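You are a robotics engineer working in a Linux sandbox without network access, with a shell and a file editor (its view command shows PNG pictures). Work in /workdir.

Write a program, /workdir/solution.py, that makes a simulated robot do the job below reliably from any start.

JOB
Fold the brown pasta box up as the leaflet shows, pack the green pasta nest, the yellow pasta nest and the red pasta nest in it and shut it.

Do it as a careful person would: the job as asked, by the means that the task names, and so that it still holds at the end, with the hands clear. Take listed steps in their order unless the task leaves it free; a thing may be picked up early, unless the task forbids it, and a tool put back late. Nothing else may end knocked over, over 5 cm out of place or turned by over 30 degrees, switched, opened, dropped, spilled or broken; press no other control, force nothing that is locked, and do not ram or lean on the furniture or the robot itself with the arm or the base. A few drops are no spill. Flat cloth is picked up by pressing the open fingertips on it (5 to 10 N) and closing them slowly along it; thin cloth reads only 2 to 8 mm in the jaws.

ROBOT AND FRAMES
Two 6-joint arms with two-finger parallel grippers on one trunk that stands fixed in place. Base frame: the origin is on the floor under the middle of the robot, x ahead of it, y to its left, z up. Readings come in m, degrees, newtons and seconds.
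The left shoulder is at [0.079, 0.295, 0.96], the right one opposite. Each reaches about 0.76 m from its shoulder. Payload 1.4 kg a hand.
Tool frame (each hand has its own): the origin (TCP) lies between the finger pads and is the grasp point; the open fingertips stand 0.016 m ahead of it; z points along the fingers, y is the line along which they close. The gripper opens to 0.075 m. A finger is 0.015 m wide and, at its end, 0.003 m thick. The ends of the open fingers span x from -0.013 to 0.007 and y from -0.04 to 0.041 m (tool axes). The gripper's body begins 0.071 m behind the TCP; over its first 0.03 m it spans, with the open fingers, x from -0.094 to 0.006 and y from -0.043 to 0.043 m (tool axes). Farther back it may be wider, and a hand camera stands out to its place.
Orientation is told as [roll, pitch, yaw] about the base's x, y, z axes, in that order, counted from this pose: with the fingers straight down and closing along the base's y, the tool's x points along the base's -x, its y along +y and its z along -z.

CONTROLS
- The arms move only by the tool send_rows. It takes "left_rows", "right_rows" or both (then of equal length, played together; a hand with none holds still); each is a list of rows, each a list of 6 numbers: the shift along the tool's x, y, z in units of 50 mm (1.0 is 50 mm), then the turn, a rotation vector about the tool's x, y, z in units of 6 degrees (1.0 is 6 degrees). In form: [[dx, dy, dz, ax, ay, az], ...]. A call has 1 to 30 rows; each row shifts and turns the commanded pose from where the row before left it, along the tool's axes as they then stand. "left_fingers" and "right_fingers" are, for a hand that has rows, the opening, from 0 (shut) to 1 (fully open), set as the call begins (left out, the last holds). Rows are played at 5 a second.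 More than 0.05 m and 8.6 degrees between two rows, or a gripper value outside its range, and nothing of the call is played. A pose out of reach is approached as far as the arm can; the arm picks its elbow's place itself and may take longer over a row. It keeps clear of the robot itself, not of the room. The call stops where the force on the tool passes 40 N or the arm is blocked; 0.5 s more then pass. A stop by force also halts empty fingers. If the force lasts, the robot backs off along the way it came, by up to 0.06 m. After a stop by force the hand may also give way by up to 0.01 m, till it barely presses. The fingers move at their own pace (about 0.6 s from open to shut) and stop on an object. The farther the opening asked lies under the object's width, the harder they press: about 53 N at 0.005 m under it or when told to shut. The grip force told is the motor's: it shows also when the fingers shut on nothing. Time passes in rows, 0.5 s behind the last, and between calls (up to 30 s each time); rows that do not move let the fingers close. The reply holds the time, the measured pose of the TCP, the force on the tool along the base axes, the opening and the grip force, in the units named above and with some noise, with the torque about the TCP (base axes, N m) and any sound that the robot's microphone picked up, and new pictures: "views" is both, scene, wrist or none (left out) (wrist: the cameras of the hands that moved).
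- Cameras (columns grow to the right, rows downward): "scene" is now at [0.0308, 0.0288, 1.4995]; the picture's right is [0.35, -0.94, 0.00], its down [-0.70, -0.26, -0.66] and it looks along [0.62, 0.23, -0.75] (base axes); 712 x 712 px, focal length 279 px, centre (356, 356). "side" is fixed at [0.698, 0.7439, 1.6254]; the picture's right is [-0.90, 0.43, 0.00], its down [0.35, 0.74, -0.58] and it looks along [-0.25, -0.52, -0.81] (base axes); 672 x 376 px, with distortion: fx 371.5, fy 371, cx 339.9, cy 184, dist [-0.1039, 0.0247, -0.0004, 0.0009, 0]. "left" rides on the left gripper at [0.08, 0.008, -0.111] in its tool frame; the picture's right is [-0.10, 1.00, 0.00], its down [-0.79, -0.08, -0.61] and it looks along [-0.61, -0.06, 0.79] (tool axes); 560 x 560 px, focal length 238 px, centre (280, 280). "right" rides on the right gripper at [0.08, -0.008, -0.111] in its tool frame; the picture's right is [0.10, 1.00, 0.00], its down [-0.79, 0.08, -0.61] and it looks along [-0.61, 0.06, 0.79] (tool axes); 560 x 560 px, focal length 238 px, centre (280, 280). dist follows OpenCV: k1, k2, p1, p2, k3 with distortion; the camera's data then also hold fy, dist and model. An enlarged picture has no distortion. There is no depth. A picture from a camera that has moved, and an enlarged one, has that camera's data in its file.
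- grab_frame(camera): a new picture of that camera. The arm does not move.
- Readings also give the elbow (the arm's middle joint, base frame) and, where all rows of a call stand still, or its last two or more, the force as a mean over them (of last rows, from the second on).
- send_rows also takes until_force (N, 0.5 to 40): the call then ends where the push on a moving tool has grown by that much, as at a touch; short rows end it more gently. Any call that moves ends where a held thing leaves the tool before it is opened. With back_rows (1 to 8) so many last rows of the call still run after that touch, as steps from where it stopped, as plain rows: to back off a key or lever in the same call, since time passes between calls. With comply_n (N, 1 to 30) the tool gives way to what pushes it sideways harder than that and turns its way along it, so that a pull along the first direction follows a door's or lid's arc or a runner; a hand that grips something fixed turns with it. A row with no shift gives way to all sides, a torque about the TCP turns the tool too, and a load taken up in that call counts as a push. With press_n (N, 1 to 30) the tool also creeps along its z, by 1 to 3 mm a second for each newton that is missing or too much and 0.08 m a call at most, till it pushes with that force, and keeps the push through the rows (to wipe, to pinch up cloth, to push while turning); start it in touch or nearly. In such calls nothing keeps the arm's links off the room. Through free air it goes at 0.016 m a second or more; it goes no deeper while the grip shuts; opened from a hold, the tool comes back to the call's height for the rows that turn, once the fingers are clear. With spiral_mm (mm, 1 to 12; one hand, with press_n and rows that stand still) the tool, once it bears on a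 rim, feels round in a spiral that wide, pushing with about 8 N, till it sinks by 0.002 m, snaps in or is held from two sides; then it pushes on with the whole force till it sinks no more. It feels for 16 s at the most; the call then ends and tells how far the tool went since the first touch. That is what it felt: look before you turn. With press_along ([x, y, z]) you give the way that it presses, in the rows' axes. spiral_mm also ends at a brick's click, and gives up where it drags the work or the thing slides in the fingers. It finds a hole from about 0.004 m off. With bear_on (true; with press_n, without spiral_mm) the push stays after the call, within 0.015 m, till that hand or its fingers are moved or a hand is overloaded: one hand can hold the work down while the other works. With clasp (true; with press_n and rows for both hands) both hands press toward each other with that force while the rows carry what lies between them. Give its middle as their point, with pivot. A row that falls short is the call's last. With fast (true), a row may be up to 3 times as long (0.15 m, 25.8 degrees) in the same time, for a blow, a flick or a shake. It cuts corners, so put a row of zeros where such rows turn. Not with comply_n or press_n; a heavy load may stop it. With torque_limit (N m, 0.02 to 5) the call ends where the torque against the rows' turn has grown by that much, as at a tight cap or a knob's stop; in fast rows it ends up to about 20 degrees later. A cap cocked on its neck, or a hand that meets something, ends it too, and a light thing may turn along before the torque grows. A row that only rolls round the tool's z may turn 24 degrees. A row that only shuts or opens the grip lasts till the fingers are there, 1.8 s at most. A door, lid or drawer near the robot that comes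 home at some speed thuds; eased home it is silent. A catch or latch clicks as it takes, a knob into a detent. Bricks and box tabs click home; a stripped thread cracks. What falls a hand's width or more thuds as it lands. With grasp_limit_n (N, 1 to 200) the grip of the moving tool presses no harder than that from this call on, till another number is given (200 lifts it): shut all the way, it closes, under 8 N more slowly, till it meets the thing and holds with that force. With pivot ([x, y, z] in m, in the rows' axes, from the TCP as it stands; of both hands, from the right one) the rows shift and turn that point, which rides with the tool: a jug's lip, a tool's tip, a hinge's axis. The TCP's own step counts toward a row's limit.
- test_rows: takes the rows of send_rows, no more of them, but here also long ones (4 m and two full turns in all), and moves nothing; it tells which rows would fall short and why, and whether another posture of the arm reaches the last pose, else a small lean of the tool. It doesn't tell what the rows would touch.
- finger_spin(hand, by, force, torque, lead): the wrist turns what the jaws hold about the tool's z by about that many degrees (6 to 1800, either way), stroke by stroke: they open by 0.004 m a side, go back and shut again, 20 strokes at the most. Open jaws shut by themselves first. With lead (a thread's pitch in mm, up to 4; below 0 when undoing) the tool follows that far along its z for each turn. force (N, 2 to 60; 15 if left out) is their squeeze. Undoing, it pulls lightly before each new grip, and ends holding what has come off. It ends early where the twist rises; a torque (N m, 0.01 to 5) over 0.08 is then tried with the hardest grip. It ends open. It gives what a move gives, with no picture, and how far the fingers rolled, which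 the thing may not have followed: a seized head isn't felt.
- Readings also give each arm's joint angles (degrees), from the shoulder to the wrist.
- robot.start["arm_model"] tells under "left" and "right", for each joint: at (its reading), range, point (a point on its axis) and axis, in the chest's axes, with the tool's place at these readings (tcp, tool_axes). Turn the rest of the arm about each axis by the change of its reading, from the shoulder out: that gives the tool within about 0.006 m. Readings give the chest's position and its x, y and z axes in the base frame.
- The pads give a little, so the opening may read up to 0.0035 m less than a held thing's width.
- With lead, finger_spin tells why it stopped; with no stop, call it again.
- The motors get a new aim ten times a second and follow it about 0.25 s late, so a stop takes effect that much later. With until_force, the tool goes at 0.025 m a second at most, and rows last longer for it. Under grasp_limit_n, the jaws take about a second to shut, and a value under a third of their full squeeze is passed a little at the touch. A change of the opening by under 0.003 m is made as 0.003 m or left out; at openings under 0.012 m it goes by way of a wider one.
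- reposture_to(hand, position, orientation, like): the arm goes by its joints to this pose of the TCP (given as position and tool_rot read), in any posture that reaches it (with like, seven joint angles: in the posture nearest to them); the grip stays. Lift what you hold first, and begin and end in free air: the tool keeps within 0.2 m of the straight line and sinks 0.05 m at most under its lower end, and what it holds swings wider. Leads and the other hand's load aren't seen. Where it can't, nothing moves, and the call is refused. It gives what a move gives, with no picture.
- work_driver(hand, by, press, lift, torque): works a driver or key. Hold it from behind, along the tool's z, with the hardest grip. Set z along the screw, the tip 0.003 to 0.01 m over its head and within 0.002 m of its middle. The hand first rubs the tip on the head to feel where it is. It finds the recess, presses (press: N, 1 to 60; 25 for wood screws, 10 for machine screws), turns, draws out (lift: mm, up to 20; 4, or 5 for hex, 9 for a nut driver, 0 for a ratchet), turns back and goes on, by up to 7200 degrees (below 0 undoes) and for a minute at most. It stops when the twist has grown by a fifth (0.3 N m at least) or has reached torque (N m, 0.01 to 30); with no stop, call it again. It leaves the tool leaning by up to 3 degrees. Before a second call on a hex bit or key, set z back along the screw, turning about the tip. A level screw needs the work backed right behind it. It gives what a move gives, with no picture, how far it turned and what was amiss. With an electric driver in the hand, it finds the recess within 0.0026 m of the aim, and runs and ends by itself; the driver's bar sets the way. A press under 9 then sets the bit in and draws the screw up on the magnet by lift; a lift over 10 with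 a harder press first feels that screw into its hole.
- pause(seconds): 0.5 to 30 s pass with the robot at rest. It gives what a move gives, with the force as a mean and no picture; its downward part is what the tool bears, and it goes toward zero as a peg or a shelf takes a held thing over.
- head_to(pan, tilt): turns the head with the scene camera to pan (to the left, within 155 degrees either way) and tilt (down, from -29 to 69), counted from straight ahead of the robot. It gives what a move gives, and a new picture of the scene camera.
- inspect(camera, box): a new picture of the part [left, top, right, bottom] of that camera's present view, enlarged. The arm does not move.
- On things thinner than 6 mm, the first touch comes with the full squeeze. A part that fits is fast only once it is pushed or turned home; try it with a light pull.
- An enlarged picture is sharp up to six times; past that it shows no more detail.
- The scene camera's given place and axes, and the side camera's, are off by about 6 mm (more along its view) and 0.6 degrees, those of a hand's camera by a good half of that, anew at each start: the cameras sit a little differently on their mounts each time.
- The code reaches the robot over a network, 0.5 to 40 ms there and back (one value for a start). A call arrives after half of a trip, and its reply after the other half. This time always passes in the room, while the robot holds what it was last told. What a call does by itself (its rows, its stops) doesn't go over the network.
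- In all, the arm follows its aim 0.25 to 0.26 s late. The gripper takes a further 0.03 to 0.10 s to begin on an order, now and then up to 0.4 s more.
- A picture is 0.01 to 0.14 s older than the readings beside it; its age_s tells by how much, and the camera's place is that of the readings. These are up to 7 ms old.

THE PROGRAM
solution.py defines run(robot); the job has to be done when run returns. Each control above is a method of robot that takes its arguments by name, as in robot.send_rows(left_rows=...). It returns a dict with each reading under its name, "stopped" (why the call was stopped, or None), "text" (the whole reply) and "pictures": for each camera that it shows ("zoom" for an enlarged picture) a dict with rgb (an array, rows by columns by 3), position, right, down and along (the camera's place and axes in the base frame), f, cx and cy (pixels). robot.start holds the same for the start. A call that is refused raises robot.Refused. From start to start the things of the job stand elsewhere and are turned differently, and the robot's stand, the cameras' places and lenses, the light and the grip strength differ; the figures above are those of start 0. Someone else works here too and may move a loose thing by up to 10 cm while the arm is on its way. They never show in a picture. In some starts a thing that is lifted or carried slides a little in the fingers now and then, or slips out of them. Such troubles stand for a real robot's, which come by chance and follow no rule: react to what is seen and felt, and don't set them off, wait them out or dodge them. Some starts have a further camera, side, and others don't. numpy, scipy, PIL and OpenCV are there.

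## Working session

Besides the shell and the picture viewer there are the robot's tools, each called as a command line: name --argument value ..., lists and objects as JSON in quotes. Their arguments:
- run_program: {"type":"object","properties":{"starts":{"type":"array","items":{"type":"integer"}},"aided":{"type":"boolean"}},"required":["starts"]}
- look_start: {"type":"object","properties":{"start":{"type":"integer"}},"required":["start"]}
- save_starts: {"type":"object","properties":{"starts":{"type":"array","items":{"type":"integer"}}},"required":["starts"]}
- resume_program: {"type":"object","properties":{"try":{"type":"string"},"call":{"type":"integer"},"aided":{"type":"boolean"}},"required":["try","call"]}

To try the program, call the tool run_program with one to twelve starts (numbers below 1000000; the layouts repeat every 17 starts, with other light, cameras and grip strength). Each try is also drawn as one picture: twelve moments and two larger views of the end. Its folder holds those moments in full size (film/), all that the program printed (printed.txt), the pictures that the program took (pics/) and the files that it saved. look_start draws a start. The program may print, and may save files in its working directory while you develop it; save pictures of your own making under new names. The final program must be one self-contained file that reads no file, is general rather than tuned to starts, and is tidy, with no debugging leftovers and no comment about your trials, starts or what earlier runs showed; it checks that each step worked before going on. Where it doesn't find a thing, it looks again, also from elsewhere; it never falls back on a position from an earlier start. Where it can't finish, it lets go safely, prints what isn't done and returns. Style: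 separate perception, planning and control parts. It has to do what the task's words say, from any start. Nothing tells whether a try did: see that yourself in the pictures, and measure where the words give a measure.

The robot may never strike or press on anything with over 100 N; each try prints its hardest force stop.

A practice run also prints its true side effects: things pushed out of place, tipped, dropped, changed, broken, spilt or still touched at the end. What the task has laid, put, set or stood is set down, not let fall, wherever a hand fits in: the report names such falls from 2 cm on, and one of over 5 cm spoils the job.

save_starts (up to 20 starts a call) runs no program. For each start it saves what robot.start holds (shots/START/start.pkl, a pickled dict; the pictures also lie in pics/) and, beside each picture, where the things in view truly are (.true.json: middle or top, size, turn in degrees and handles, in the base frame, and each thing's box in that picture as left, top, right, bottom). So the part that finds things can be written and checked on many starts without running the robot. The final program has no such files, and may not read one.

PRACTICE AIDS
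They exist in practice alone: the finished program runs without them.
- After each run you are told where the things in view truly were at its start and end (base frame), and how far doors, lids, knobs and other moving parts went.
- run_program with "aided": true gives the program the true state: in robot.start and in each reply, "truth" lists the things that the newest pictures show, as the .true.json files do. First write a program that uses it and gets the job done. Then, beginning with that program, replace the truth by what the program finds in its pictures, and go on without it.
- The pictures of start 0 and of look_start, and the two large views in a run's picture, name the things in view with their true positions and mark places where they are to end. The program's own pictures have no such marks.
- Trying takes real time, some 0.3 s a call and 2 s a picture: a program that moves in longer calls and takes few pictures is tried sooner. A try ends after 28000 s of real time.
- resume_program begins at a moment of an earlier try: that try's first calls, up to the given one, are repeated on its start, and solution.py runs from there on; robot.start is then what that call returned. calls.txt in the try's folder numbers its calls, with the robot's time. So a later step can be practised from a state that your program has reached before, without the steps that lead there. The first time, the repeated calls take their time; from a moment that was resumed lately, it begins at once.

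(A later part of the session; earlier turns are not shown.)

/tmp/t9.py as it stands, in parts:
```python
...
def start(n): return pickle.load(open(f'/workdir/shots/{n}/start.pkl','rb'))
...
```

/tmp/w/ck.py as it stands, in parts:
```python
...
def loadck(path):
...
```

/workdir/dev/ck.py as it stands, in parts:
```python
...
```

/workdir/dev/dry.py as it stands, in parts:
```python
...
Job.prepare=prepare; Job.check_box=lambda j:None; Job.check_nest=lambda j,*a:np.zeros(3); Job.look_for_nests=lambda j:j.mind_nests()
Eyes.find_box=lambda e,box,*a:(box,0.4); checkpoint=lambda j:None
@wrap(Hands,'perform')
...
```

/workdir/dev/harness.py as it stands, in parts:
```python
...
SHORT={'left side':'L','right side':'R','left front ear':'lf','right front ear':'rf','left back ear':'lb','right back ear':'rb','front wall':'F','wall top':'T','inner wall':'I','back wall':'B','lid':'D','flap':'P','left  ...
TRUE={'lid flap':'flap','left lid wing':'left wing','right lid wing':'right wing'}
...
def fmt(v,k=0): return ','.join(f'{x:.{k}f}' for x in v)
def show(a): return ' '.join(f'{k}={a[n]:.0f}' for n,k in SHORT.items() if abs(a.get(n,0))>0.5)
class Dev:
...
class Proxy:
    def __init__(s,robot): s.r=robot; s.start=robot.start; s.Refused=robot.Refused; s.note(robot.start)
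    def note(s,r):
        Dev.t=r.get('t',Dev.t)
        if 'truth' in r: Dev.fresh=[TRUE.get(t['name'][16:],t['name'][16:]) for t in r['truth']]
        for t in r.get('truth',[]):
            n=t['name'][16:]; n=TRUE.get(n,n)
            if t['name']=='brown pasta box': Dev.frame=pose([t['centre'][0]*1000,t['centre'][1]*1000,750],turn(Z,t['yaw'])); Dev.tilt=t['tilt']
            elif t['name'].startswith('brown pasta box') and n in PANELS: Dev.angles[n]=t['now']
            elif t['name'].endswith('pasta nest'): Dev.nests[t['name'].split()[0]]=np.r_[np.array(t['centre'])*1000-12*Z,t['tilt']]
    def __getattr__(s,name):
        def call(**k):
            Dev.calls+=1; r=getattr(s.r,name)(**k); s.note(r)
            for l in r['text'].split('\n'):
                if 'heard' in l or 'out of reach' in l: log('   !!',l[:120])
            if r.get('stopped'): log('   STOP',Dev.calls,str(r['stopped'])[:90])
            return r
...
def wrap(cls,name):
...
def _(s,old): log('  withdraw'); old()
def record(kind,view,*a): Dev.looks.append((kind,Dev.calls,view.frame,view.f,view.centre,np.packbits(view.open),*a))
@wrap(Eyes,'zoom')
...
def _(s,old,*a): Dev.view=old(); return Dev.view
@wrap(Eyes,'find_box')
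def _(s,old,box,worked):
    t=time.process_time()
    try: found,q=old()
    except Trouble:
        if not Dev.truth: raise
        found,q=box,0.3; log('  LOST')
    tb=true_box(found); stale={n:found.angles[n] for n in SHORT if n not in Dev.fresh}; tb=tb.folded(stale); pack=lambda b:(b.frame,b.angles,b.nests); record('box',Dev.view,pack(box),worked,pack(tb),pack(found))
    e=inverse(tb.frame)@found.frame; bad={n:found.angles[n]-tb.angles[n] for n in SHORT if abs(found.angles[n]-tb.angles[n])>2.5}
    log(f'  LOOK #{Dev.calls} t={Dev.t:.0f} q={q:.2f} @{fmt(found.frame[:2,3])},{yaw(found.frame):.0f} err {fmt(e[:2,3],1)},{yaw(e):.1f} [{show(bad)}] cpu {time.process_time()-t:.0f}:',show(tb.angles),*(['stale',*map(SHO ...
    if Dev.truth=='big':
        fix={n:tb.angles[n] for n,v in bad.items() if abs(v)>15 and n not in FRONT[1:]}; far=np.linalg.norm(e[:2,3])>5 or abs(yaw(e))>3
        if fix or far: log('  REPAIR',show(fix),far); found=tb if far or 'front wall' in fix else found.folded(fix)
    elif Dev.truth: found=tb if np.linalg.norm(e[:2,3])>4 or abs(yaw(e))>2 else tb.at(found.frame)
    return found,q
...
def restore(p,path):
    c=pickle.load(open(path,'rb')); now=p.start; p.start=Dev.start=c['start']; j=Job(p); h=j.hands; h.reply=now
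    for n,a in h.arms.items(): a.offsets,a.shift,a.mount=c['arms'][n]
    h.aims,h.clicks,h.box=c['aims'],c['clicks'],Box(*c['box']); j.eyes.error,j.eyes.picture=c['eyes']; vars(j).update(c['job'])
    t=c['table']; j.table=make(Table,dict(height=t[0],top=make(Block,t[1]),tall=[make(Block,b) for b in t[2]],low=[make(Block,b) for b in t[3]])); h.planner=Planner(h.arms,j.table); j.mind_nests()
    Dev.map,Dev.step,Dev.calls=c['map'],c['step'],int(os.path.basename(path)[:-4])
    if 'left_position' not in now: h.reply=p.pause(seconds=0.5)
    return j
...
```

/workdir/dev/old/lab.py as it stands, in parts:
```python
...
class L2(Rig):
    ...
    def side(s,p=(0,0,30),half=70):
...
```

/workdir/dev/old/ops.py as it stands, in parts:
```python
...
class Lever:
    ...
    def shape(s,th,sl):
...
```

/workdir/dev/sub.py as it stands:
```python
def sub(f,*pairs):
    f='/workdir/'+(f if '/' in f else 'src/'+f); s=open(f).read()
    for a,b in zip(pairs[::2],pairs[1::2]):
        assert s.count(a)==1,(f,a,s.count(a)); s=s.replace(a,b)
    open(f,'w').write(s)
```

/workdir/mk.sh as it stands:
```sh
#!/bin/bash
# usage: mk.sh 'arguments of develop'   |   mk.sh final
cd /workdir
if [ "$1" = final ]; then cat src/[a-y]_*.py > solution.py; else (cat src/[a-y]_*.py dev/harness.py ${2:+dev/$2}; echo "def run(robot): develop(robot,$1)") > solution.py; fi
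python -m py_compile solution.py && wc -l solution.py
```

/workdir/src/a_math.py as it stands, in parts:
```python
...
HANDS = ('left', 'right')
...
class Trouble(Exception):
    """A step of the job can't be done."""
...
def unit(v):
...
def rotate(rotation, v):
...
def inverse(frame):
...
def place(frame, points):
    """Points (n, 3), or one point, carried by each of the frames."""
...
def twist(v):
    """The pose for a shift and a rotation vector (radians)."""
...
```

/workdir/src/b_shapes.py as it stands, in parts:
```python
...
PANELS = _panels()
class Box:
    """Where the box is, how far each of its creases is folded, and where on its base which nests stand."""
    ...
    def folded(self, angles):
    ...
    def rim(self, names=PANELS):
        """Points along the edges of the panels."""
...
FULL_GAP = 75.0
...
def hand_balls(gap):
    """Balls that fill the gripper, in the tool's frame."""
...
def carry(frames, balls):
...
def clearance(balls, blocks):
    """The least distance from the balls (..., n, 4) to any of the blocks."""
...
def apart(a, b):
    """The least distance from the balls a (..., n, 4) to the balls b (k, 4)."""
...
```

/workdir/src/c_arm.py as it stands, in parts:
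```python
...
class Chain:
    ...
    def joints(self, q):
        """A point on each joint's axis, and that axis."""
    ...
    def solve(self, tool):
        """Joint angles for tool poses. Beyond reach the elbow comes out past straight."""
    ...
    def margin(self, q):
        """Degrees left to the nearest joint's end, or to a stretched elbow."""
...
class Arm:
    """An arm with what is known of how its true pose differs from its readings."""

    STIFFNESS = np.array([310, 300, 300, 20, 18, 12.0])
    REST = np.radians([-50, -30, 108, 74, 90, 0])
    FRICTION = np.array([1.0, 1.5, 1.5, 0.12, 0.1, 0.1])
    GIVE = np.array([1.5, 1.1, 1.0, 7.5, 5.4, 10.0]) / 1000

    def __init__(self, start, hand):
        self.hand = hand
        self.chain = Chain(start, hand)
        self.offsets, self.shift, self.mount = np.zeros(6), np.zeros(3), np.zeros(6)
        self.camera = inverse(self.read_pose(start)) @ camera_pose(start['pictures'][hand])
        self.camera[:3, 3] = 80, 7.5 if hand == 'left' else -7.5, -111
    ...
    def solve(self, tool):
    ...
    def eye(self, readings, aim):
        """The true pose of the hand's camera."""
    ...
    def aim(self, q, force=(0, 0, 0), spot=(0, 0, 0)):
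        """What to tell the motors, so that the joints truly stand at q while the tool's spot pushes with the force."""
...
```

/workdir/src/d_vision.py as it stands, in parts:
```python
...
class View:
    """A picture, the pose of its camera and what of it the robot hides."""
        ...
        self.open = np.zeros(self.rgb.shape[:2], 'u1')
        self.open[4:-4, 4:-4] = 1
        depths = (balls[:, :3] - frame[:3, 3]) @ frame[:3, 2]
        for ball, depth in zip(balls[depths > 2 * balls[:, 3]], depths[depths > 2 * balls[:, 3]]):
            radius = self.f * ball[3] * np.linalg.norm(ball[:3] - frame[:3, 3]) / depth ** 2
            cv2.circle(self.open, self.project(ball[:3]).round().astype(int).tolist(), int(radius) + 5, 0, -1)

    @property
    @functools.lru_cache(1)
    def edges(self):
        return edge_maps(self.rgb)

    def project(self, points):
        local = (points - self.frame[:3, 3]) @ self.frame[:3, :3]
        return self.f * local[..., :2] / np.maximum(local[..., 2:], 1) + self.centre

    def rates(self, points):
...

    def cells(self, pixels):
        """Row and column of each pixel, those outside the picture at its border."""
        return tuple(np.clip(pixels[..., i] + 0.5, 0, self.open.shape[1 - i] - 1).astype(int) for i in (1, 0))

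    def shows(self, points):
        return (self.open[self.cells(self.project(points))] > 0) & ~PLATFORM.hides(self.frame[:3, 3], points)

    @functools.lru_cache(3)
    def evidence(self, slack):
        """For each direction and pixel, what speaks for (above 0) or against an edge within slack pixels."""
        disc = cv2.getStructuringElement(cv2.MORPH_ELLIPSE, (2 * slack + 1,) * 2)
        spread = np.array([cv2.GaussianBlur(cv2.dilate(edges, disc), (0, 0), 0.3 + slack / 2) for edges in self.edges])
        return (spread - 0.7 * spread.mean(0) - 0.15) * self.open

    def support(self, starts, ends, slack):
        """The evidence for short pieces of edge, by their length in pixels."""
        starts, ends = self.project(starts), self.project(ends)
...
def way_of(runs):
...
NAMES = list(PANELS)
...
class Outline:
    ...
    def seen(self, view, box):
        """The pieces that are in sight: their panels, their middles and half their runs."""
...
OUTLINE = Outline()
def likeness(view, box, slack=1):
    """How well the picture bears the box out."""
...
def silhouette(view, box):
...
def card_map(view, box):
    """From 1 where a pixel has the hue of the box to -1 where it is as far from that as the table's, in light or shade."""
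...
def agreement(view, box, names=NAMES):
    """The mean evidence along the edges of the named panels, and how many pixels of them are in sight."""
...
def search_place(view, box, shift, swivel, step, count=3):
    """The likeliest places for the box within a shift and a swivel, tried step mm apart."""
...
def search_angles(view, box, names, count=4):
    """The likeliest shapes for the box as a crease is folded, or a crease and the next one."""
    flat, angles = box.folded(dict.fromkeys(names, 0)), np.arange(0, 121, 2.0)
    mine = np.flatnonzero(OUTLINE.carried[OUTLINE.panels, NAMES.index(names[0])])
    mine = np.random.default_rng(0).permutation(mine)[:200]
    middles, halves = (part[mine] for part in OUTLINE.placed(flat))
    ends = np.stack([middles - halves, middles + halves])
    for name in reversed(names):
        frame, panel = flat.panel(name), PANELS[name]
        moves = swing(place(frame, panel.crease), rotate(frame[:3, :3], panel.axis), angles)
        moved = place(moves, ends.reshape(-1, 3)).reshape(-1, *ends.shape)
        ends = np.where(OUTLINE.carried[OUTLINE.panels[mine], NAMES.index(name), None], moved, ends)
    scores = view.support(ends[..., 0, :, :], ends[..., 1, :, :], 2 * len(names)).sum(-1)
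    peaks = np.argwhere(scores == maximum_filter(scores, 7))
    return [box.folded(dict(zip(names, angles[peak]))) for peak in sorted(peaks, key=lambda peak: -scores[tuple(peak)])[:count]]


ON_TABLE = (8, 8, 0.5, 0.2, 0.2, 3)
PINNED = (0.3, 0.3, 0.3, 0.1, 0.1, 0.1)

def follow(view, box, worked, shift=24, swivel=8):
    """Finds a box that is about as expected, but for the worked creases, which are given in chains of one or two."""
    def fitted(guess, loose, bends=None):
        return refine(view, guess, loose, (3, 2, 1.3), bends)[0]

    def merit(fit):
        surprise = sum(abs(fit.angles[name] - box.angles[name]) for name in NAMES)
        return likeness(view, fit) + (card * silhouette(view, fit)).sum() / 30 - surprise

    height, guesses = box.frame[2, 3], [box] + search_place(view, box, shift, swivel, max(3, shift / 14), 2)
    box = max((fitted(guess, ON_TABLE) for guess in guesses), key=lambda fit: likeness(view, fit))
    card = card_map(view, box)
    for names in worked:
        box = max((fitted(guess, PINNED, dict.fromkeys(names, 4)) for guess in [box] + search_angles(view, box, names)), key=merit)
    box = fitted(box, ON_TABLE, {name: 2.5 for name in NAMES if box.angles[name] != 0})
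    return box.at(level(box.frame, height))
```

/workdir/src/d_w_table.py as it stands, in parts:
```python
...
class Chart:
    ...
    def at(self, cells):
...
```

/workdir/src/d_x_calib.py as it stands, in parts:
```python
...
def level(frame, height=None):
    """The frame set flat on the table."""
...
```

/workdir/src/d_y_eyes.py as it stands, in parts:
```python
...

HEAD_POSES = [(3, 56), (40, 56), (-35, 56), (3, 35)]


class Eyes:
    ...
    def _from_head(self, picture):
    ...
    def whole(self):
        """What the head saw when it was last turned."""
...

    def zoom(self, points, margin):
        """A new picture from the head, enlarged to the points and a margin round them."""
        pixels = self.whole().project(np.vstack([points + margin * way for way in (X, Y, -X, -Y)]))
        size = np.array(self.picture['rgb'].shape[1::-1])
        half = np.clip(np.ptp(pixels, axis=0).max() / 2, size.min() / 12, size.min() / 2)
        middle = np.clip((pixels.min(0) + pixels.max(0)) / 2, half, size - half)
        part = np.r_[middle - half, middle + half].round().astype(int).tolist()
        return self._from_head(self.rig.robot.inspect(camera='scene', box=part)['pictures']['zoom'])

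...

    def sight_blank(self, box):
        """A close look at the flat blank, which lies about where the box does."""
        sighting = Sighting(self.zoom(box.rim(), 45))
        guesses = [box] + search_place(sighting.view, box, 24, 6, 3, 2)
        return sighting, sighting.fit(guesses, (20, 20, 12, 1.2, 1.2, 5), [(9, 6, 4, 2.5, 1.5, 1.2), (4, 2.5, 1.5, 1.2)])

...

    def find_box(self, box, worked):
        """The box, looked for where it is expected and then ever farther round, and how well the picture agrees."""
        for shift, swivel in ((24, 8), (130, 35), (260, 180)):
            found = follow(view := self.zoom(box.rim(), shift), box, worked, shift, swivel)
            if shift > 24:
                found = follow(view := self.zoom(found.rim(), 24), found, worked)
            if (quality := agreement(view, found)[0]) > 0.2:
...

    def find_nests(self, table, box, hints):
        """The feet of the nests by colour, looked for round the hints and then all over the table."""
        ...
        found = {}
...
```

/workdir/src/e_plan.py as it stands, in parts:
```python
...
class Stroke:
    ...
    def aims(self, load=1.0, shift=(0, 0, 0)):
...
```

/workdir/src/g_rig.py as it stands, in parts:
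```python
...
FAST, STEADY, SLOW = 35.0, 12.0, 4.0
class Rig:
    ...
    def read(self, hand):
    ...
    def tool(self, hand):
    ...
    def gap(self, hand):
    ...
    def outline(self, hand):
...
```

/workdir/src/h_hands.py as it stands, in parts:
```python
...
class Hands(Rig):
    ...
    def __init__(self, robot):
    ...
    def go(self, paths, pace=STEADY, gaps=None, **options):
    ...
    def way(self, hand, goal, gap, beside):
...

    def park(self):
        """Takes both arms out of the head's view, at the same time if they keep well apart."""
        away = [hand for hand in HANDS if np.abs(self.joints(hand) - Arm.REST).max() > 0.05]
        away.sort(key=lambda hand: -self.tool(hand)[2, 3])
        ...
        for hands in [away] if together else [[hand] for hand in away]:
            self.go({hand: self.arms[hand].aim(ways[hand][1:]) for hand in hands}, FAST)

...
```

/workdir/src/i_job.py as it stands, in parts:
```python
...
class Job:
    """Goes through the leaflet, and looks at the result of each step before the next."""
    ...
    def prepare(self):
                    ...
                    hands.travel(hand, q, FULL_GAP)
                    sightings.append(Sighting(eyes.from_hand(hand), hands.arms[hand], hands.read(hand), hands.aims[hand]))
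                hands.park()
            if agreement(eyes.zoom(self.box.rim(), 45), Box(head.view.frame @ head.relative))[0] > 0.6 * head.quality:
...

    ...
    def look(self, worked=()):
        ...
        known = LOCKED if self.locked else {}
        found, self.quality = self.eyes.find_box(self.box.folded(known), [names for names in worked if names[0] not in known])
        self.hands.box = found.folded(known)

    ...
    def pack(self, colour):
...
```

```bash
cd /workdir; cat > /tmp/t28.py <<'E'
import sys; sys.path.insert(0,'/workdir/dev'); from ck import *
pl,box,c=loadck(f'/workdir/runs/063_start0/ck/163.pkl')
rng=np.random.default_rng(0); head=V(31,29,1500)
area=np.array([(x,y,z) for x,y in ((260,0),(260,350),(450,-150),(450,450),(650,-120),(700,250)) for z in (750,830)],float)
for h,a in pl.arms.items():
    a.offsets*=0; a.shift*=0; best=None; mean=np.radians([-35,-10,100,70,90,0]); sd=np.radians([20,20,25,20,40,70])
    for it in range(12):
        q=mean+sd*rng.normal(size=(3000,6)); T=a.tool(q); cam=T@a.camera
        loc=place(inverse(cam),area); u,v=(238*loc[...,i]/np.maximum(loc[...,2],1) for i in (0,1))
        out=(np.maximum(np.abs(u)-260,0)+np.maximum(-265-v,0)+np.maximum(v+35,0)).mean(1)
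        balls=a.outline(q,0); d=unit(area-head); rel=balls[...,:3]-head
        occl=(np.linalg.norm(rel[:,:,None]-(rel@d.T)[...,None]*d,axis=-1)-balls[...,3:]).min((1,2))
        low=(balls[:,13:,2]-balls[:,13:,3]).min(1); xmax=(balls[...,0]+balls[...,3]).max(1); ymin=(np.abs(balls[:,11:,1])-balls[:,11:,3]).min(1)
        cost=out/10+np.maximum(10-occl,0)/10+np.maximum(1045-low,0)/10+np.maximum(15-a.chain.margin(q),0)+np.maximum(240-ymin,0)/20-cam[:,0,3]/100+np.abs(q-Arm.REST).sum(1)/3+np.maximum(xmax-370,0)/20
        i=np.argsort(cost)[:60]; mean=q[i].mean(0); sd=q[i].std(0)*1.5+0.01
    i=i[0]; print(h,np.degrees(q[i]).round(),'cost',cost[i],'out',out[i],'occl',occl[i],'low',low[i],'xmax',xmax[i],'ymin',ymin[i],'cam',cam[i,:3,3],'tcp',T[i,:3,3]); print(u[i].round(),v[i].round())
E
python /tmp/t28.py; cat /tmp/da.txt /tmp/db.txt | cut -c1-150
```

```text
left [-34. -14. 100.  73.  56. -75.] cost -0.45191489854085276 out 8.77513301902833 occl 74.53108226411693 low 1055.4912660495868 xmax 354.08038040475424 ymin 335.93985770658907 cam [ 220.5  493.8 1110.3] tcp [ 316.7  404.4 1071.1]
[-206. -204. -181. -173. -122. -118.   30.   52.  -56.  -50.   34.   45.] [ -78.  -40. -307. -250.  -33.   -7. -270. -224.  -32.  -11. -101.  -74.]
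right [-19. -15. 103.  71.  36. -93.] cost -1.9983989195102752 out 0.0 occl 183.36034499708853 low 1067.6700768011403 xmax 367.57978735721736 ymin 252.50280495474516 cam [ 316.5 -418.6 1092.9] tcp [ 351.2 -286.2 1087. ]
[174. 152. 117. 105.  77.  48.  59.  49. -45. -68. -12. -24.] [-137.  -94.  -60.  -37. -264. -208.  -70.  -50. -264. -220. -125. -103.]
0 calls 360 real 67: [16 shutting the lid] DONE t=871 cpu=49; 
2 calls 324 real 41: [16 shutting the lid] DONE t=776 cpu=77; 
4 calls 343 real 47: [16 shutting the lid] DONE t=836 cpu=121; 
6 calls 330 real 37: [16 shutting the lid] DONE t=805 cpu=157; 
8 calls 326 real 27: [16 shutting the lid] DONE t=800 cpu=183; 
1 calls 326 real 47: [16 shutting the lid] DONE t=793 cpu=30; 
3 calls 322 real 53: [16 shutting the lid] DONE t=799 cpu=66; 
5 calls 439 real 34: [7 the front wall] MISHAP the inner wall sticks; [7 the front wall] withdraw; [7 the front wall] MISHAP the inner wall sticks; [7
7 calls 332 real 40: [16 shutting the lid] DONE t=813 cpu=135; 
9 calls 318 real 25: [16 shutting the lid] DONE t=784 cpu=160; 
```

```bash
cd /workdir; cat > /tmp/t29.py <<'E'
import sys; sys.path.insert(0,'/workdir/dev'); from ck import *
pl,box,c=loadck(f'/workdir/runs/063_start0/ck/163.pkl'); head=V(31,29,1500)
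area=np.array([(x,y,z) for x,y in ((260,0),(260,350),(450,-150),(450,450),(650,-120),(700,250),(450,100)) for z in (760,)],float)
L=pickle.load(open('/workdir/dev/layouts.pkl','rb'))
for q in ([-27,-14,101,72,46,-84],[-32,-14,101,74,48,-80],[-30,-18,103,76,48,-80]):
  for h,a in pl.arms.items():
    a.offsets*=0; a.shift*=0; qq=np.radians(q); T=a.tool(qq); cam=T@a.camera
    loc=place(inverse(cam),area); u,v=(238*loc[...,i]/np.maximum(loc[...,2],1) for i in (0,1))
    balls=a.outline(qq,75); d=unit(area-head); rel=balls[...,:3]-head
    occl=(np.linalg.norm(rel[:,None]-(rel@d.T)[...,None]*d,axis=-1)-balls[...,3:]).min(0)
    print(h,cam[:3,3],T[:3,3],'u',u.round(),'v',v.round(),'occl',occl.min().round(),'stand',min(clearance(balls,L[n][1].tall) for n in range(17)).round())
E
python /tmp/t29.py
```

```text
left [ 272.1  465.3 1100.1] [ 341.7  349.4 1078. ] u [-179. -310.  -85.   34.  -19.   77.  -69.] v [ -97. -480.  -65. -573.  -78. -192. -135.] occl 37.0 stand 147.0
right [ 272.1 -465.2 1100.1] [ 341.8 -349.3 1078. ] u [179. 155.  63.  95. -21.  19.  83.] v [ -97.  -25. -158.  -25. -139.  -59.  -76.] occl 220.0 stand 558.0
left [ 241.7  478.2 1097.3] [ 325.7  373.  1072.1] u [-188. -219. -100.   65.  -33.   65.  -71.] v [-100. -416.  -59. -401.  -62. -146. -119.] occl 47.0 stand 138.0
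right [ 241.7 -478.1 1097.3] [ 325.8 -372.9 1072.1] u [188. 181.  62. 118. -11.  37.  95.] v [-101.  -28. -138.  -21. -111.  -45.  -68.] occl 234.0 stand 576.0
left [ 230.1  461.6 1100.6] [ 310.5  353.5 1075.4] u [-170. -193.  -86.   96.  -20.   82.  -55.] v [-106. -441.  -64. -440.  -67. -158. -127.] occl 33.0 stand 162.0
right [ 230.1 -461.5 1100.6] [ 310.5 -353.4 1075.4] u [170. 165.  46. 105. -26.  25.  81.] v [-106.  -32. -147.  -25. -119.  -50.  -73.] occl 220.0 stand 588.0
```

```bash
cd /workdir; cat runs/063_start9/pics/505_zoom.json; echo; cat runs/063_start9/pics/*_scene.json | tail -1 | tail -c 400; echo; python - <<'E'
import pickle
for n in range(17):
    p=pickle.load(open(f'/workdir/shots/{n}/start.pkl','rb'))['pictures']
    print(n,{k:(v['rgb'].shape[:2],round(v['f']),v['cx'],'dist' in v) for k,v in p.items() if k!='side'}, end='; ') if n<4 else None
E
grep -n "refine(\|likeness(\|search_angles(\|Arm.REST\|\.park(" src/*.py dev/harness.py dev/dry.py | cut -c1-170
```

```text
{"position": [0.0283, 0.0038, 1.4895], "right": [0.0514, -0.9987, 0.0], "down": [-0.828, -0.0426, -0.5591], "along": [0.5583, 0.0288, -0.8291], "f": 1430.0, "cx": 496.2, "cy": 317.2, "age_s": 0.107}
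{"position": [0.0245, -0.0058, 1.4856], "right": [-0.0823, -0.9966, 0.0], "down": [-0.8552, 0.0706, -0.5135], "along": [0.5117, -0.0423, -0.8581], "f": 331.4, "cx": 356.0, "cy": 356.0, "age_s": 0.108}{"position": [0.0283, 0.0038, 1.4895], "right": [0.0514, -0.9987, 0.0], "down": [-0.828, -0.0426, -0.5591], "along": [0.5583, 0.0287, -0.8291], "f": 331.4, "cx": 356.0, "cy": 356.0, "age_s": 0.109}
0 {'scene': ((712, 712), 279, 356.0, False), 'right': ((560, 560), 238, 280.0, False), 'left': ((560, 560), 238, 280.0, False)}; 1 {'scene': ((712, 712), 356, 356.0, False), 'right': ((560, 560), 238, 280.0, False), 'left': ((560, 560), 238, 280.0, False)}; 2 {'scene': ((712, 712), 314, 356.0, False), 'right': ((560, 560), 238, 280.0, False), 'left': ((560, 560), 238, 280.0, False)}; 3 {'scene': ((712, 712), 326, 356.0, False), 'right': ((560, 560), 238, 280.0, False), 'left': ((560, 560), 238, 280.0, False)}; src/d_vision.py:135:def likeness(view, box, slack=1):
src/d_vision.py:189:def refine(view, box, loose, widths=(4, 2.5, 1.5, 1.2), bends=None):
src/d_vision.py:230:def search_angles(view, box, names, count=4):
src/d_vision.py:254:        return refine(view, guess, loose, (3, 2, 1.3), bends)[0]
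src/d_vision.py:258:        return likeness(view, fit) + (card * silhouette(view, fit)).sum() / 30 - surprise
src/d_vision.py:261:    box = max((fitted(guess, ON_TABLE) for guess in guesses), key=lambda fit: likeness(view, fit))
src/d_vision.py:264:        box = max((fitted(guess, PINNED, dict.fromkeys(names, 4)) for guess in [box] + search_angles(view, box, names)), key=merit)
src/d_x_calib.py:22:        fits = [refine(self.view, box, loose, some) for box in boxes for some in widths]
src/d_x_calib.py:23:        box, information = max(fits, key=lambda fit: likeness(self.view, fit[0]))
src/d_y_eyes.py:54:            box = max((refine(view, guess, (20, 20, 6, 0.6, 0.6, 5))[0] for guess in guesses), key=lambda fit: likeness(view, fit))
src/h_hands.py:44:        away = [hand for hand in HANDS if np.abs(self.joints(hand) - Arm.REST).max() > 0.05]
src/h_hands.py:48:            beside = self.arms[other(hand)].outline(Arm.REST, FULL_GAP) if ways else self.outline(other(hand))
src/h_hands.py:49:            ways[hand] = self.way(hand, Arm.REST, 0, beside)
src/i_job.py:48:        hands.go({hand: Arm.REST for hand in HANDS}, FAST)
src/i_job.py:57:                hands.park()
src/i_job.py:71:        self.hands.park()
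src/i_job.py:107:            hands.park()
src/i_job.py:211:                self.hands.park()
dev/dry.py:21:    h=j.hands; h.go({k:Arm.REST for k in HANDS},FAST); h.box,j.table,n=L[N]; h.planner=Planner(h.arms,j.table); j.loose={c:p-24*Z for c,p in n.items()}; j.m
dev/dry.py:24:        h.park()
```

```bash
cd /workdir; cat > /tmp/e1.py <<'E'
exec(open('/workdir/dev/sub.py').read())
sub('c_arm.py','''    FRICTION =''','''    WATCH = np.radians([-32, -14, 101, 74, 48, -80])
    FRICTION =''')
s=open('/workdir/src/d_vision.py').read()
a=s.index('def refine(view'); b=s.index('def search_angles')
s=s[:a]+'''def probe(view, box, offsets, names):
    """For each piece in sight: the edges across it, its length, and how it moves across with the box's pose and the named creases."""
    panels, middles, halves = OUTLINE.seen(view, box)
    if len(middles) < 10:
        return np.zeros((0, len(offsets))), np.zeros(0), np.zeros((0, 6 + len(names)))
    rates = view.rates(middles)
    runs = 2 * rotate(rates, halves)
    across = unit(runs[:, ::-1] * [1, -1])
    pixels = (view.project(middles)[:, None] + offsets[:, None] * across[:, None]).astype('f4')
    rows = np.clip(pixels[..., 1], 0, len(view.rgb) - 1) + (way_of(runs) * len(view.rgb))[:, None].astype('f4')
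    profiles = cv2.remap(np.vstack(view.edges), pixels[..., 0], rows, cv2.INTER_LINEAR) ** 2 * view.open[view.cells(pixels)]
    pulls = (across[:, None] @ rates)[:, 0]
    slopes = [pulls @ box.frame[:3, :3], np.cross(middles - box.frame[:3, 3], pulls) @ box.frame[:3, :3]]
    for name in names:
        frame, panel = box.panel(name), PANELS[name]
        levers = np.cross(middles - place(frame, panel.crease), pulls) @ rotate(frame[:3, :3], panel.axis)
        slopes.append((levers * OUTLINE.carried[panels, NAMES.index(name)])[:, None])
    return profiles, np.linalg.norm(runs, axis=1), np.hstack(slopes)


def refine(views, box, loose, widths=(4, 2.5, 1.5, 1.2), bends=None):
    """Draws the box's edges onto those of the pictures.

    The box may move by about loose (mm and degrees, along and about its axes) and its creases by about bends.
    Gives the box and how sure its pose is, as an information matrix.
    """
    bends = bends or {}
    spread = np.r_[loose[:3], np.radians([*loose[3:], *bends.values()])]
    moved = np.zeros(len(spread))
    for width in widths:
        offsets, step = np.arange(-3 * width - 2, 3 * width + 2.1, 0.5), np.zeros(len(spread))
        profiles, lengths, slopes = map(np.concatenate, zip(*(probe(view, box, offsets, bends) for view in views)))
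        for _ in range(6):
            weights = profiles * np.exp(-0.5 * ((offsets - (slopes @ step)[:, None]) / width) ** 2)
            mass = weights.sum(1) + 1e-9
            trust = mass / (mass + 0.25) * np.minimum(lengths / 12, 1) / width ** 2
            normal = (slopes.T * trust) @ slopes
            step = np.linalg.solve(normal + np.diag(spread ** -2), (slopes.T * trust) @ (weights @ offsets / mass) - moved / spread ** 2)
        moved += step
        angles = {name: box.angles[name] + change for name, change in zip(bends, np.degrees(step[6:]))}
        box = box.at(box.frame @ twist(step[:6])).folded(angles)
    return box, normal[:6, :6]


'''+s[b:]
s=s.replace('np.vstack(view.edges)','view.edges.reshape(-1, len(view.rgb[0]))')
a=s.index('def follow(view')
s=s[:a]+'''def locate(view, box, shift, swivel, loose=ON_TABLE):
    """The box where the picture shows it, within a shift and a swivel of where it is expected."""
    guesses = [box] + search_place(view, box, shift, swivel, max(3, shift / 14), 2)
    return max((refine([view], guess, loose, (3, 2, 1.3))[0] for guess in guesses), key=lambda fit: likeness(view, fit))


def follow(views, box, worked):
    """Finds the folds of a box that is about as expected, but for the worked creases, which are given in chains of one or two."""
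    def fitted(guess, bends):
        return refine(views, guess, PINNED, (3, 2, 1.3), bends)[0]

    def merit(fit):
        surprise = sum(abs(fit.angles[name] - box.angles[name]) for name in NAMES)
        return sum(likeness(view, fit) + (card * silhouette(view, fit)).sum() / 30 for view, card in zip(views, cards)) - surprise

    cards = [card_map(view, box) for view in views]
    for names in worked:
        box = max((fitted(guess, dict.fromkeys(names, 4)) for guess in [box] + search_angles(views, box, names)), key=merit)
    return fitted(box, {name: 2.5 for name in NAMES if box.angles[name] != 0})
'''
open('/workdir/src/d_vision.py','w').write(s)
sub('d_vision.py','def search_angles(view, box','def search_angles(views, box',
'scores = view.support(ends[..., 0, :, :], ends[..., 1, :, :], 2 * len(names)).sum(-1)','scores = sum(view.support(ends[..., 0, :, :], ends[..., 1, :, :], 2 * len(names)).sum(-1) for view in views)',
'@functools.lru_cache(1)','@functools.lru_cache(3)','''    @functools.lru_cache(3)
    def evidence''','''    @functools.lru_cache(6)
    def evidence''')
sub('d_x_calib.py','refine(self.view, box','refine([self.view], box')
s=open('/workdir/src/d_y_eyes.py').read()
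a=s.index('    def zoom(self'); b=s.index('    def sight_blank')
s=s[:a]+'''    def _enlarged(self, camera, whole, points, margin):
        pixels = whole.project(np.vstack([points + margin * way for way in (X, Y, -X, -Y)]))
        size = np.array(whole.open.shape[::-1])
        half = np.clip(np.ptp(pixels, axis=0).max() / 2, size.min() / 12, size.min() / 2)
        middle = np.clip((pixels.min(0) + pixels.max(0)) / 2, half, size - half)
        part = np.r_[middle - half, middle + half].round().astype(int).tolist()
        return self.rig.robot.inspect(camera=camera, box=part)['pictures']['zoom']

    def zoom(self, points, margin):
        """A new picture from the head, enlarged to the points and a margin round them."""
        return self._from_head(self._enlarged('scene', self.whole(), points, margin))

    def _from_hand(self, hand, picture):
        rig = self.rig
        fingers = carry(rig.tool(hand), hand_balls(rig.gap(hand))[:-6])
        return View(picture, rig.arms[hand].eye(rig.read(hand), rig.aims[hand]), fingers)

    def from_hand(self, hand):
        return self._from_hand(hand, self.rig.robot.grab_frame(camera=hand)['pictures'][hand])

    def watch(self, hand, box):
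        """An enlarged picture from a hand that stands afar, with its camera's pose put right by the box."""
        view = self._from_hand(hand, self._enlarged(hand, self._from_hand(hand, self.rig.robot.start['pictures'][hand]), box.rim(), 24))
        view.frame = box.frame @ inverse(locate(view, box, 21, 2, (8, 8, 8, 0.5, 0.5, 1)).frame) @ view.frame
        return view

'''+s[b:]
a=s.index('    def find_box(self'); b=s.index('    def find_nests')
s=s[:a]+'''    def find_box(self, box, worked, usual):
        """The box, and how well the head's picture agrees. If it agrees worse than usual, the search is made ever wider."""
        best, found = 0.13, None
        for shift, swivel, creases in ((24, 8, worked), (130, 35, CREASES), (260, 180, worked)):
            fit = locate(view := self.zoom(box.rim(), shift), box, shift, swivel)
            if shift > 24:
                fit = locate(view := self.zoom(fit.rim(), 24), fit, 9, 3)
            fit = fit.at(level(fit.frame, box.frame[2, 3]))
            fit = follow([view] + [self.watch(hand, fit) for hand in HANDS], fit, creases)
            if (quality := agreement(view, fit)[0]) > 1.15 * best:
                best, found = quality, fit.at(level(fit.frame, box.frame[2, 3]))
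            if found and best > 0.7 * usual:
                break
        if found is None:
            raise Trouble('the box is not to be seen')
        return found, best

'''+s[b:]
open('/workdir/src/d_y_eyes.py','w').write(s)
sub('d_y_eyes.py','refine(view, guess','refine([view], guess',"(3, 35)]\n","""(3, 35)]
CREASES = [('front wall', 'inner wall'), ('back wall', 'lid'), *((name,) for name in NAMES[6:])]
""")
sub('h_hands.py','''    def park(self):
        """Takes both arms out of the head's view, at the same time if they keep well apart."""
        away = [hand for hand in HANDS if np.abs(self.joints(hand) - Arm.REST).max() > 0.05]''','''    def park(self, posture=Arm.WATCH):
        """Takes both arms out of the head's view, at the same time if they keep well apart."""
        away = [hand for hand in HANDS if np.abs(self.joints(hand) - posture).max() > 0.05]''',
'outline(Arm.REST, FULL_GAP)','outline(posture, FULL_GAP)','self.way(hand, Arm.REST, 0, beside)','self.way(hand, posture, 0, beside)',
'''self.go({hand: self.arms[hand].aim(ways[hand][1:]) for hand in hands}, FAST)''','''self.go({hand: self.arms[hand].aim(ways[hand][1:]) for hand in hands}, FAST, dict.fromkeys(hands, self.gap(hands[0])) and None)''')
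sub('h_hands.py',", dict.fromkeys(hands, self.gap(hands[0])) and None)",")")
sub('i_job.py','''hands.aims[hand]))
                hands.park()''','''hands.aims[hand]))
                hands.park(Arm.REST)''',
'''        found, self.quality = self.eyes.find_box(self.box.folded(known), [names for names in worked if names[0] not in known])
''','''        worked = [names for names in worked if names[0] not in known]
        found, self.quality = self.eyes.find_box(self.box.folded(known), worked, self.quality)
''')
sub('dev/harness.py','''@wrap(Eyes,'find_box')
def _(s,old,box,worked):
    t=time.process_time()
''','''@wrap(Eyes,'watch')
def _(s,old,hand,box):
    v=old(); raw=s.rig.arms[hand].eye(s.rig.read(hand),s.rig.aims[hand]); d=place(v.frame@inverse(raw),box.frame[:3,3])-box.frame[:3,3]
    Dev.side.append((hand,Dev.calls,raw,v.f,v.centre,np.packbits(v.open))); Dev.note+=f' {hand[0]}{np.linalg.norm(d):.0f}/{agreement(v,box)[0]:.2f}'; return v
@wrap(Eyes,'find_box')
def _(s,old,box,worked,usual):
    t=time.process_time(); Dev.side=[]; Dev.note=''
''',"def record(kind,view,*a): Dev.looks.append((kind,Dev.calls,","def record(kind,view,*a): Dev.looks.append((kind,Dev.calls-2*(kind=='box'),",
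"pack(tb),pack(found))","pack(tb),pack(found),Dev.side[-2:])","q={q:.2f} @","q={q:.2f}{Dev.note} @",
"Dev.fresh=[TRUE","Dev.fresh=Dev.fresh*(s.last=='inspect')+[TRUE",
"    def __init__(s,robot): s.r=robot;","    def __init__(s,robot): s.last=''; s.r=robot;",
"r=getattr(s.r,name)(**k); s.note(r)","r=getattr(s.r,name)(**k); s.note(r); s.last=name",
"now=p.start; p.start=Dev.start=c['start']; j=Job(p)","now=p.start; Dev.start=c['start']; p.start=Dev.start|{'pictures':{h:v|{'rgb':np.zeros((560,560,0),'u1')} for h,v in Dev.start['pictures'].items()}}; j=Job(p)")
sub('dev/dry.py',"        h.park()","        h.park(Arm.REST)")
E
python /tmp/e1.py; python -c "
exec(open('/workdir/dev/ck.py').read()); print(NAMES)"; cat /tmp/dall.txt | cut -c1-120 | tail -8
```

```text
['base', 'front wall', 'wall top', 'inner wall', 'back wall', 'lid', 'flap', 'right side', 'right front ear', 'right back ear', 'right wing', 'left side', 'left front ear', 'left back ear', 'left wing']
```

```bash
cd /workdir; cat > /tmp/e1.py <<'E'
exec(open('/workdir/dev/sub.py').read())
sub('d_y_eyes.py','''            if (quality := agreement''','''            fit = refine([view], fit, ON_TABLE, (2, 1.3))[0]
            if (quality := agreement''')
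E
python /tmp/e1.py; cat > dev/looks.py <<'E'
"""offline tracker data: cases(glob) -> list of dict(run,call,views(),expected,worked,truth)"""
exec(open('/workdir/dev/ck.py').read())
def mkview(p,r):
    v=View.__new__(View); v.rgb=cv2.imread(p)[...,::-1].copy(); v.frame,v.f,v.centre=r[2:5]; v.open=np.unpackbits(r[5])[:v.rgb[...,0].size].reshape(v.rgb.shape[:2]); return v
def cases(*patterns,kind='box'):
    out=[]
    for d in sorted(x for p in patterns for x in glob.glob('/workdir/runs/'+p)):
        if not os.path.exists(d+'/looks.pkl'): continue
        calls=[int(l.split()[0]) for l in open(d+'/calls.txt') if l.split()[-1]=='inspect']; pics=sorted(glob.glob(d+'/pics/*zoom.png'),key=lambda p:int(os.path.basename(p).split('_')[0])); m=dict(zip(calls[::-1],pics[::-1]))
        for r in pickle.load(open(d+'/looks.pkl','rb')):
            if r[0]==kind and r[1] in m:
                rs=[r]+(list(r[10]) if len(r)>10 else [])
                out.append(dict(run=os.path.basename(d),call=r[1]+2*(len(r)>10),views=lambda rs=rs,m=m:[mkview(m[x[1]],x) for x in rs],expected=Box(*r[6]),worked=r[7],truth=Box(*r[8])))
    return out
def track(c,vs,expected=None,worked=None):
    box=expected or c['expected']; fit=locate(vs[0],box,24,8); fit=fit.at(level(fit.frame,box.frame[2,3]))
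    for v in vs[1:]: align(v,fit)
    return refine(vs[:1],follow(vs,fit,c['worked'] if worked is None else worked),ON_TABLE,(2,1.3))[0]
def draw(view,box,size=None):
    im=view.rgb.copy(); im[view.open==0]//=2; _,m,h=OUTLINE.seen(view,box); s=view.support(m-h,m+h,1)
    for p,c in zip(view.project(m),s): cv2.circle(im,p.round().astype(int).tolist(),1,(0,0,255) if c>0 else (255,0,0),-1)
    return im if size is None else cv2.resize(im,(size,size),interpolation=cv2.INTER_AREA)
def sheet(ims,cols,path='/tmp/g.png'):
    ims=ims+[ims[0]*0]*(-len(ims)%cols); cv2.imwrite(path,np.vstack([np.hstack(ims[i:i+cols]) for i in range(0,len(ims),cols)])[...,::-1])
def errs(found,tb,lim=4): return {n:found.angles[n]-tb.angles[n] for n in SHORT if abs(found.angles[n]-tb.angles[n])>lim}
if __name__=='__main__' and len(sys.argv)>1:
    cs=cases(*sys.argv[1:]); bad=0
    for c in cs:
        vs=c['views'](); v=vs[0]; f=track(c,vs); e=inverse(c['truth'].frame)@f.frame; er=errs(f,c['truth'],4)
        if f.angles['inner wall']>75: er.pop('wall top',0); er.pop('inner wall',0)
        if er or np.linalg.norm(e[:2,3])>3: bad+=1; print(c['run'],c['call'],f'q={agreement(v,f)[0]:.2f} err',fmt(e[:2,3]),f'[{show(er)}] like',*[f'{likeness(v,f):.0f}/{likeness(v,c["truth"].at(f.frame)):.0f}' for v in vs],flush=True)
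    print(bad,'of',len(cs))
E
cat > /tmp/e1.py <<'E'
exec(open('/workdir/dev/sub.py').read())
sub('d_y_eyes.py','''        view.frame = box.frame @ inverse(locate(view, box, 21, 2, (8, 8, 8, 0.5, 0.5, 1)).frame) @ view.frame
        return view
''','''        return align(view, box)
''','''from a hand that stands afar, with its camera's pose put right by the box."""''','''of the box from a hand that stands afar."""''')
sub('d_vision.py','''def follow(views''','''def align(view, box):
    """The view, with its camera's pose put right by the box, whose place is known."""
    view.frame = box.frame @ inverse(locate(view, box, 21, 2, (8, 8, 8, 0.5, 0.5, 1)).frame) @ view.frame
    return view


def follow(views''')
E
python /tmp/e1.py; time python dev/looks.py 063_start3;  cat /tmp/dall.txt | cut -c1-120 | tail -8
```

```text
063_start3 68 q=0.45 err -1,-1 [L=-8] like 1701/1634
1 of 21
real	0m17.266s
user	0m16.151s
sys	0m0.494s
```

```bash
cd /workdir; sort -n /tmp/da.txt /tmp/db.txt | cut -c1-110 | tail -7; pgrep -f dry.py; sed -i 's/Eyes.find_box=lambda e,box,\*a:(box,0.4)/Eyes.find_box=lambda e,box,*a:(box,0.4); Rig.push=lambda *a:np.zeros(3)/' dev/dry.py; python dev/dry.py 14; ./mk.sh 'truth="big"'
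```

```text
9 calls 318 real 25: [16 shutting the lid] DONE t=784 cpu=160; 
10 calls 332 real 44: [16 shutting the lid] DONE t=806 cpu=225; 
11 calls 351 real 36: [7 the front wall] MISHAP the inner wall sticks; [7 the front wall] withdraw; [16 shutti
12 calls 326 real 29: [16 shutting the lid] DONE t=787 cpu=253; 
13 calls 351 real 52: [16 shutting the lid] DONE t=855 cpu=244; 
14 calls 366 real 55: [16 shutting the lid] DONE t=876 cpu=306; 
15 calls 301 real 15: [7 the front wall] MISHAP the inner wall sticks; [7 the front wall] withdraw; [7 the fro
26532
14 calls 360 real 51: [16 shutting the lid] DONE t=819 cpu=50; 
2380 solution.py
```

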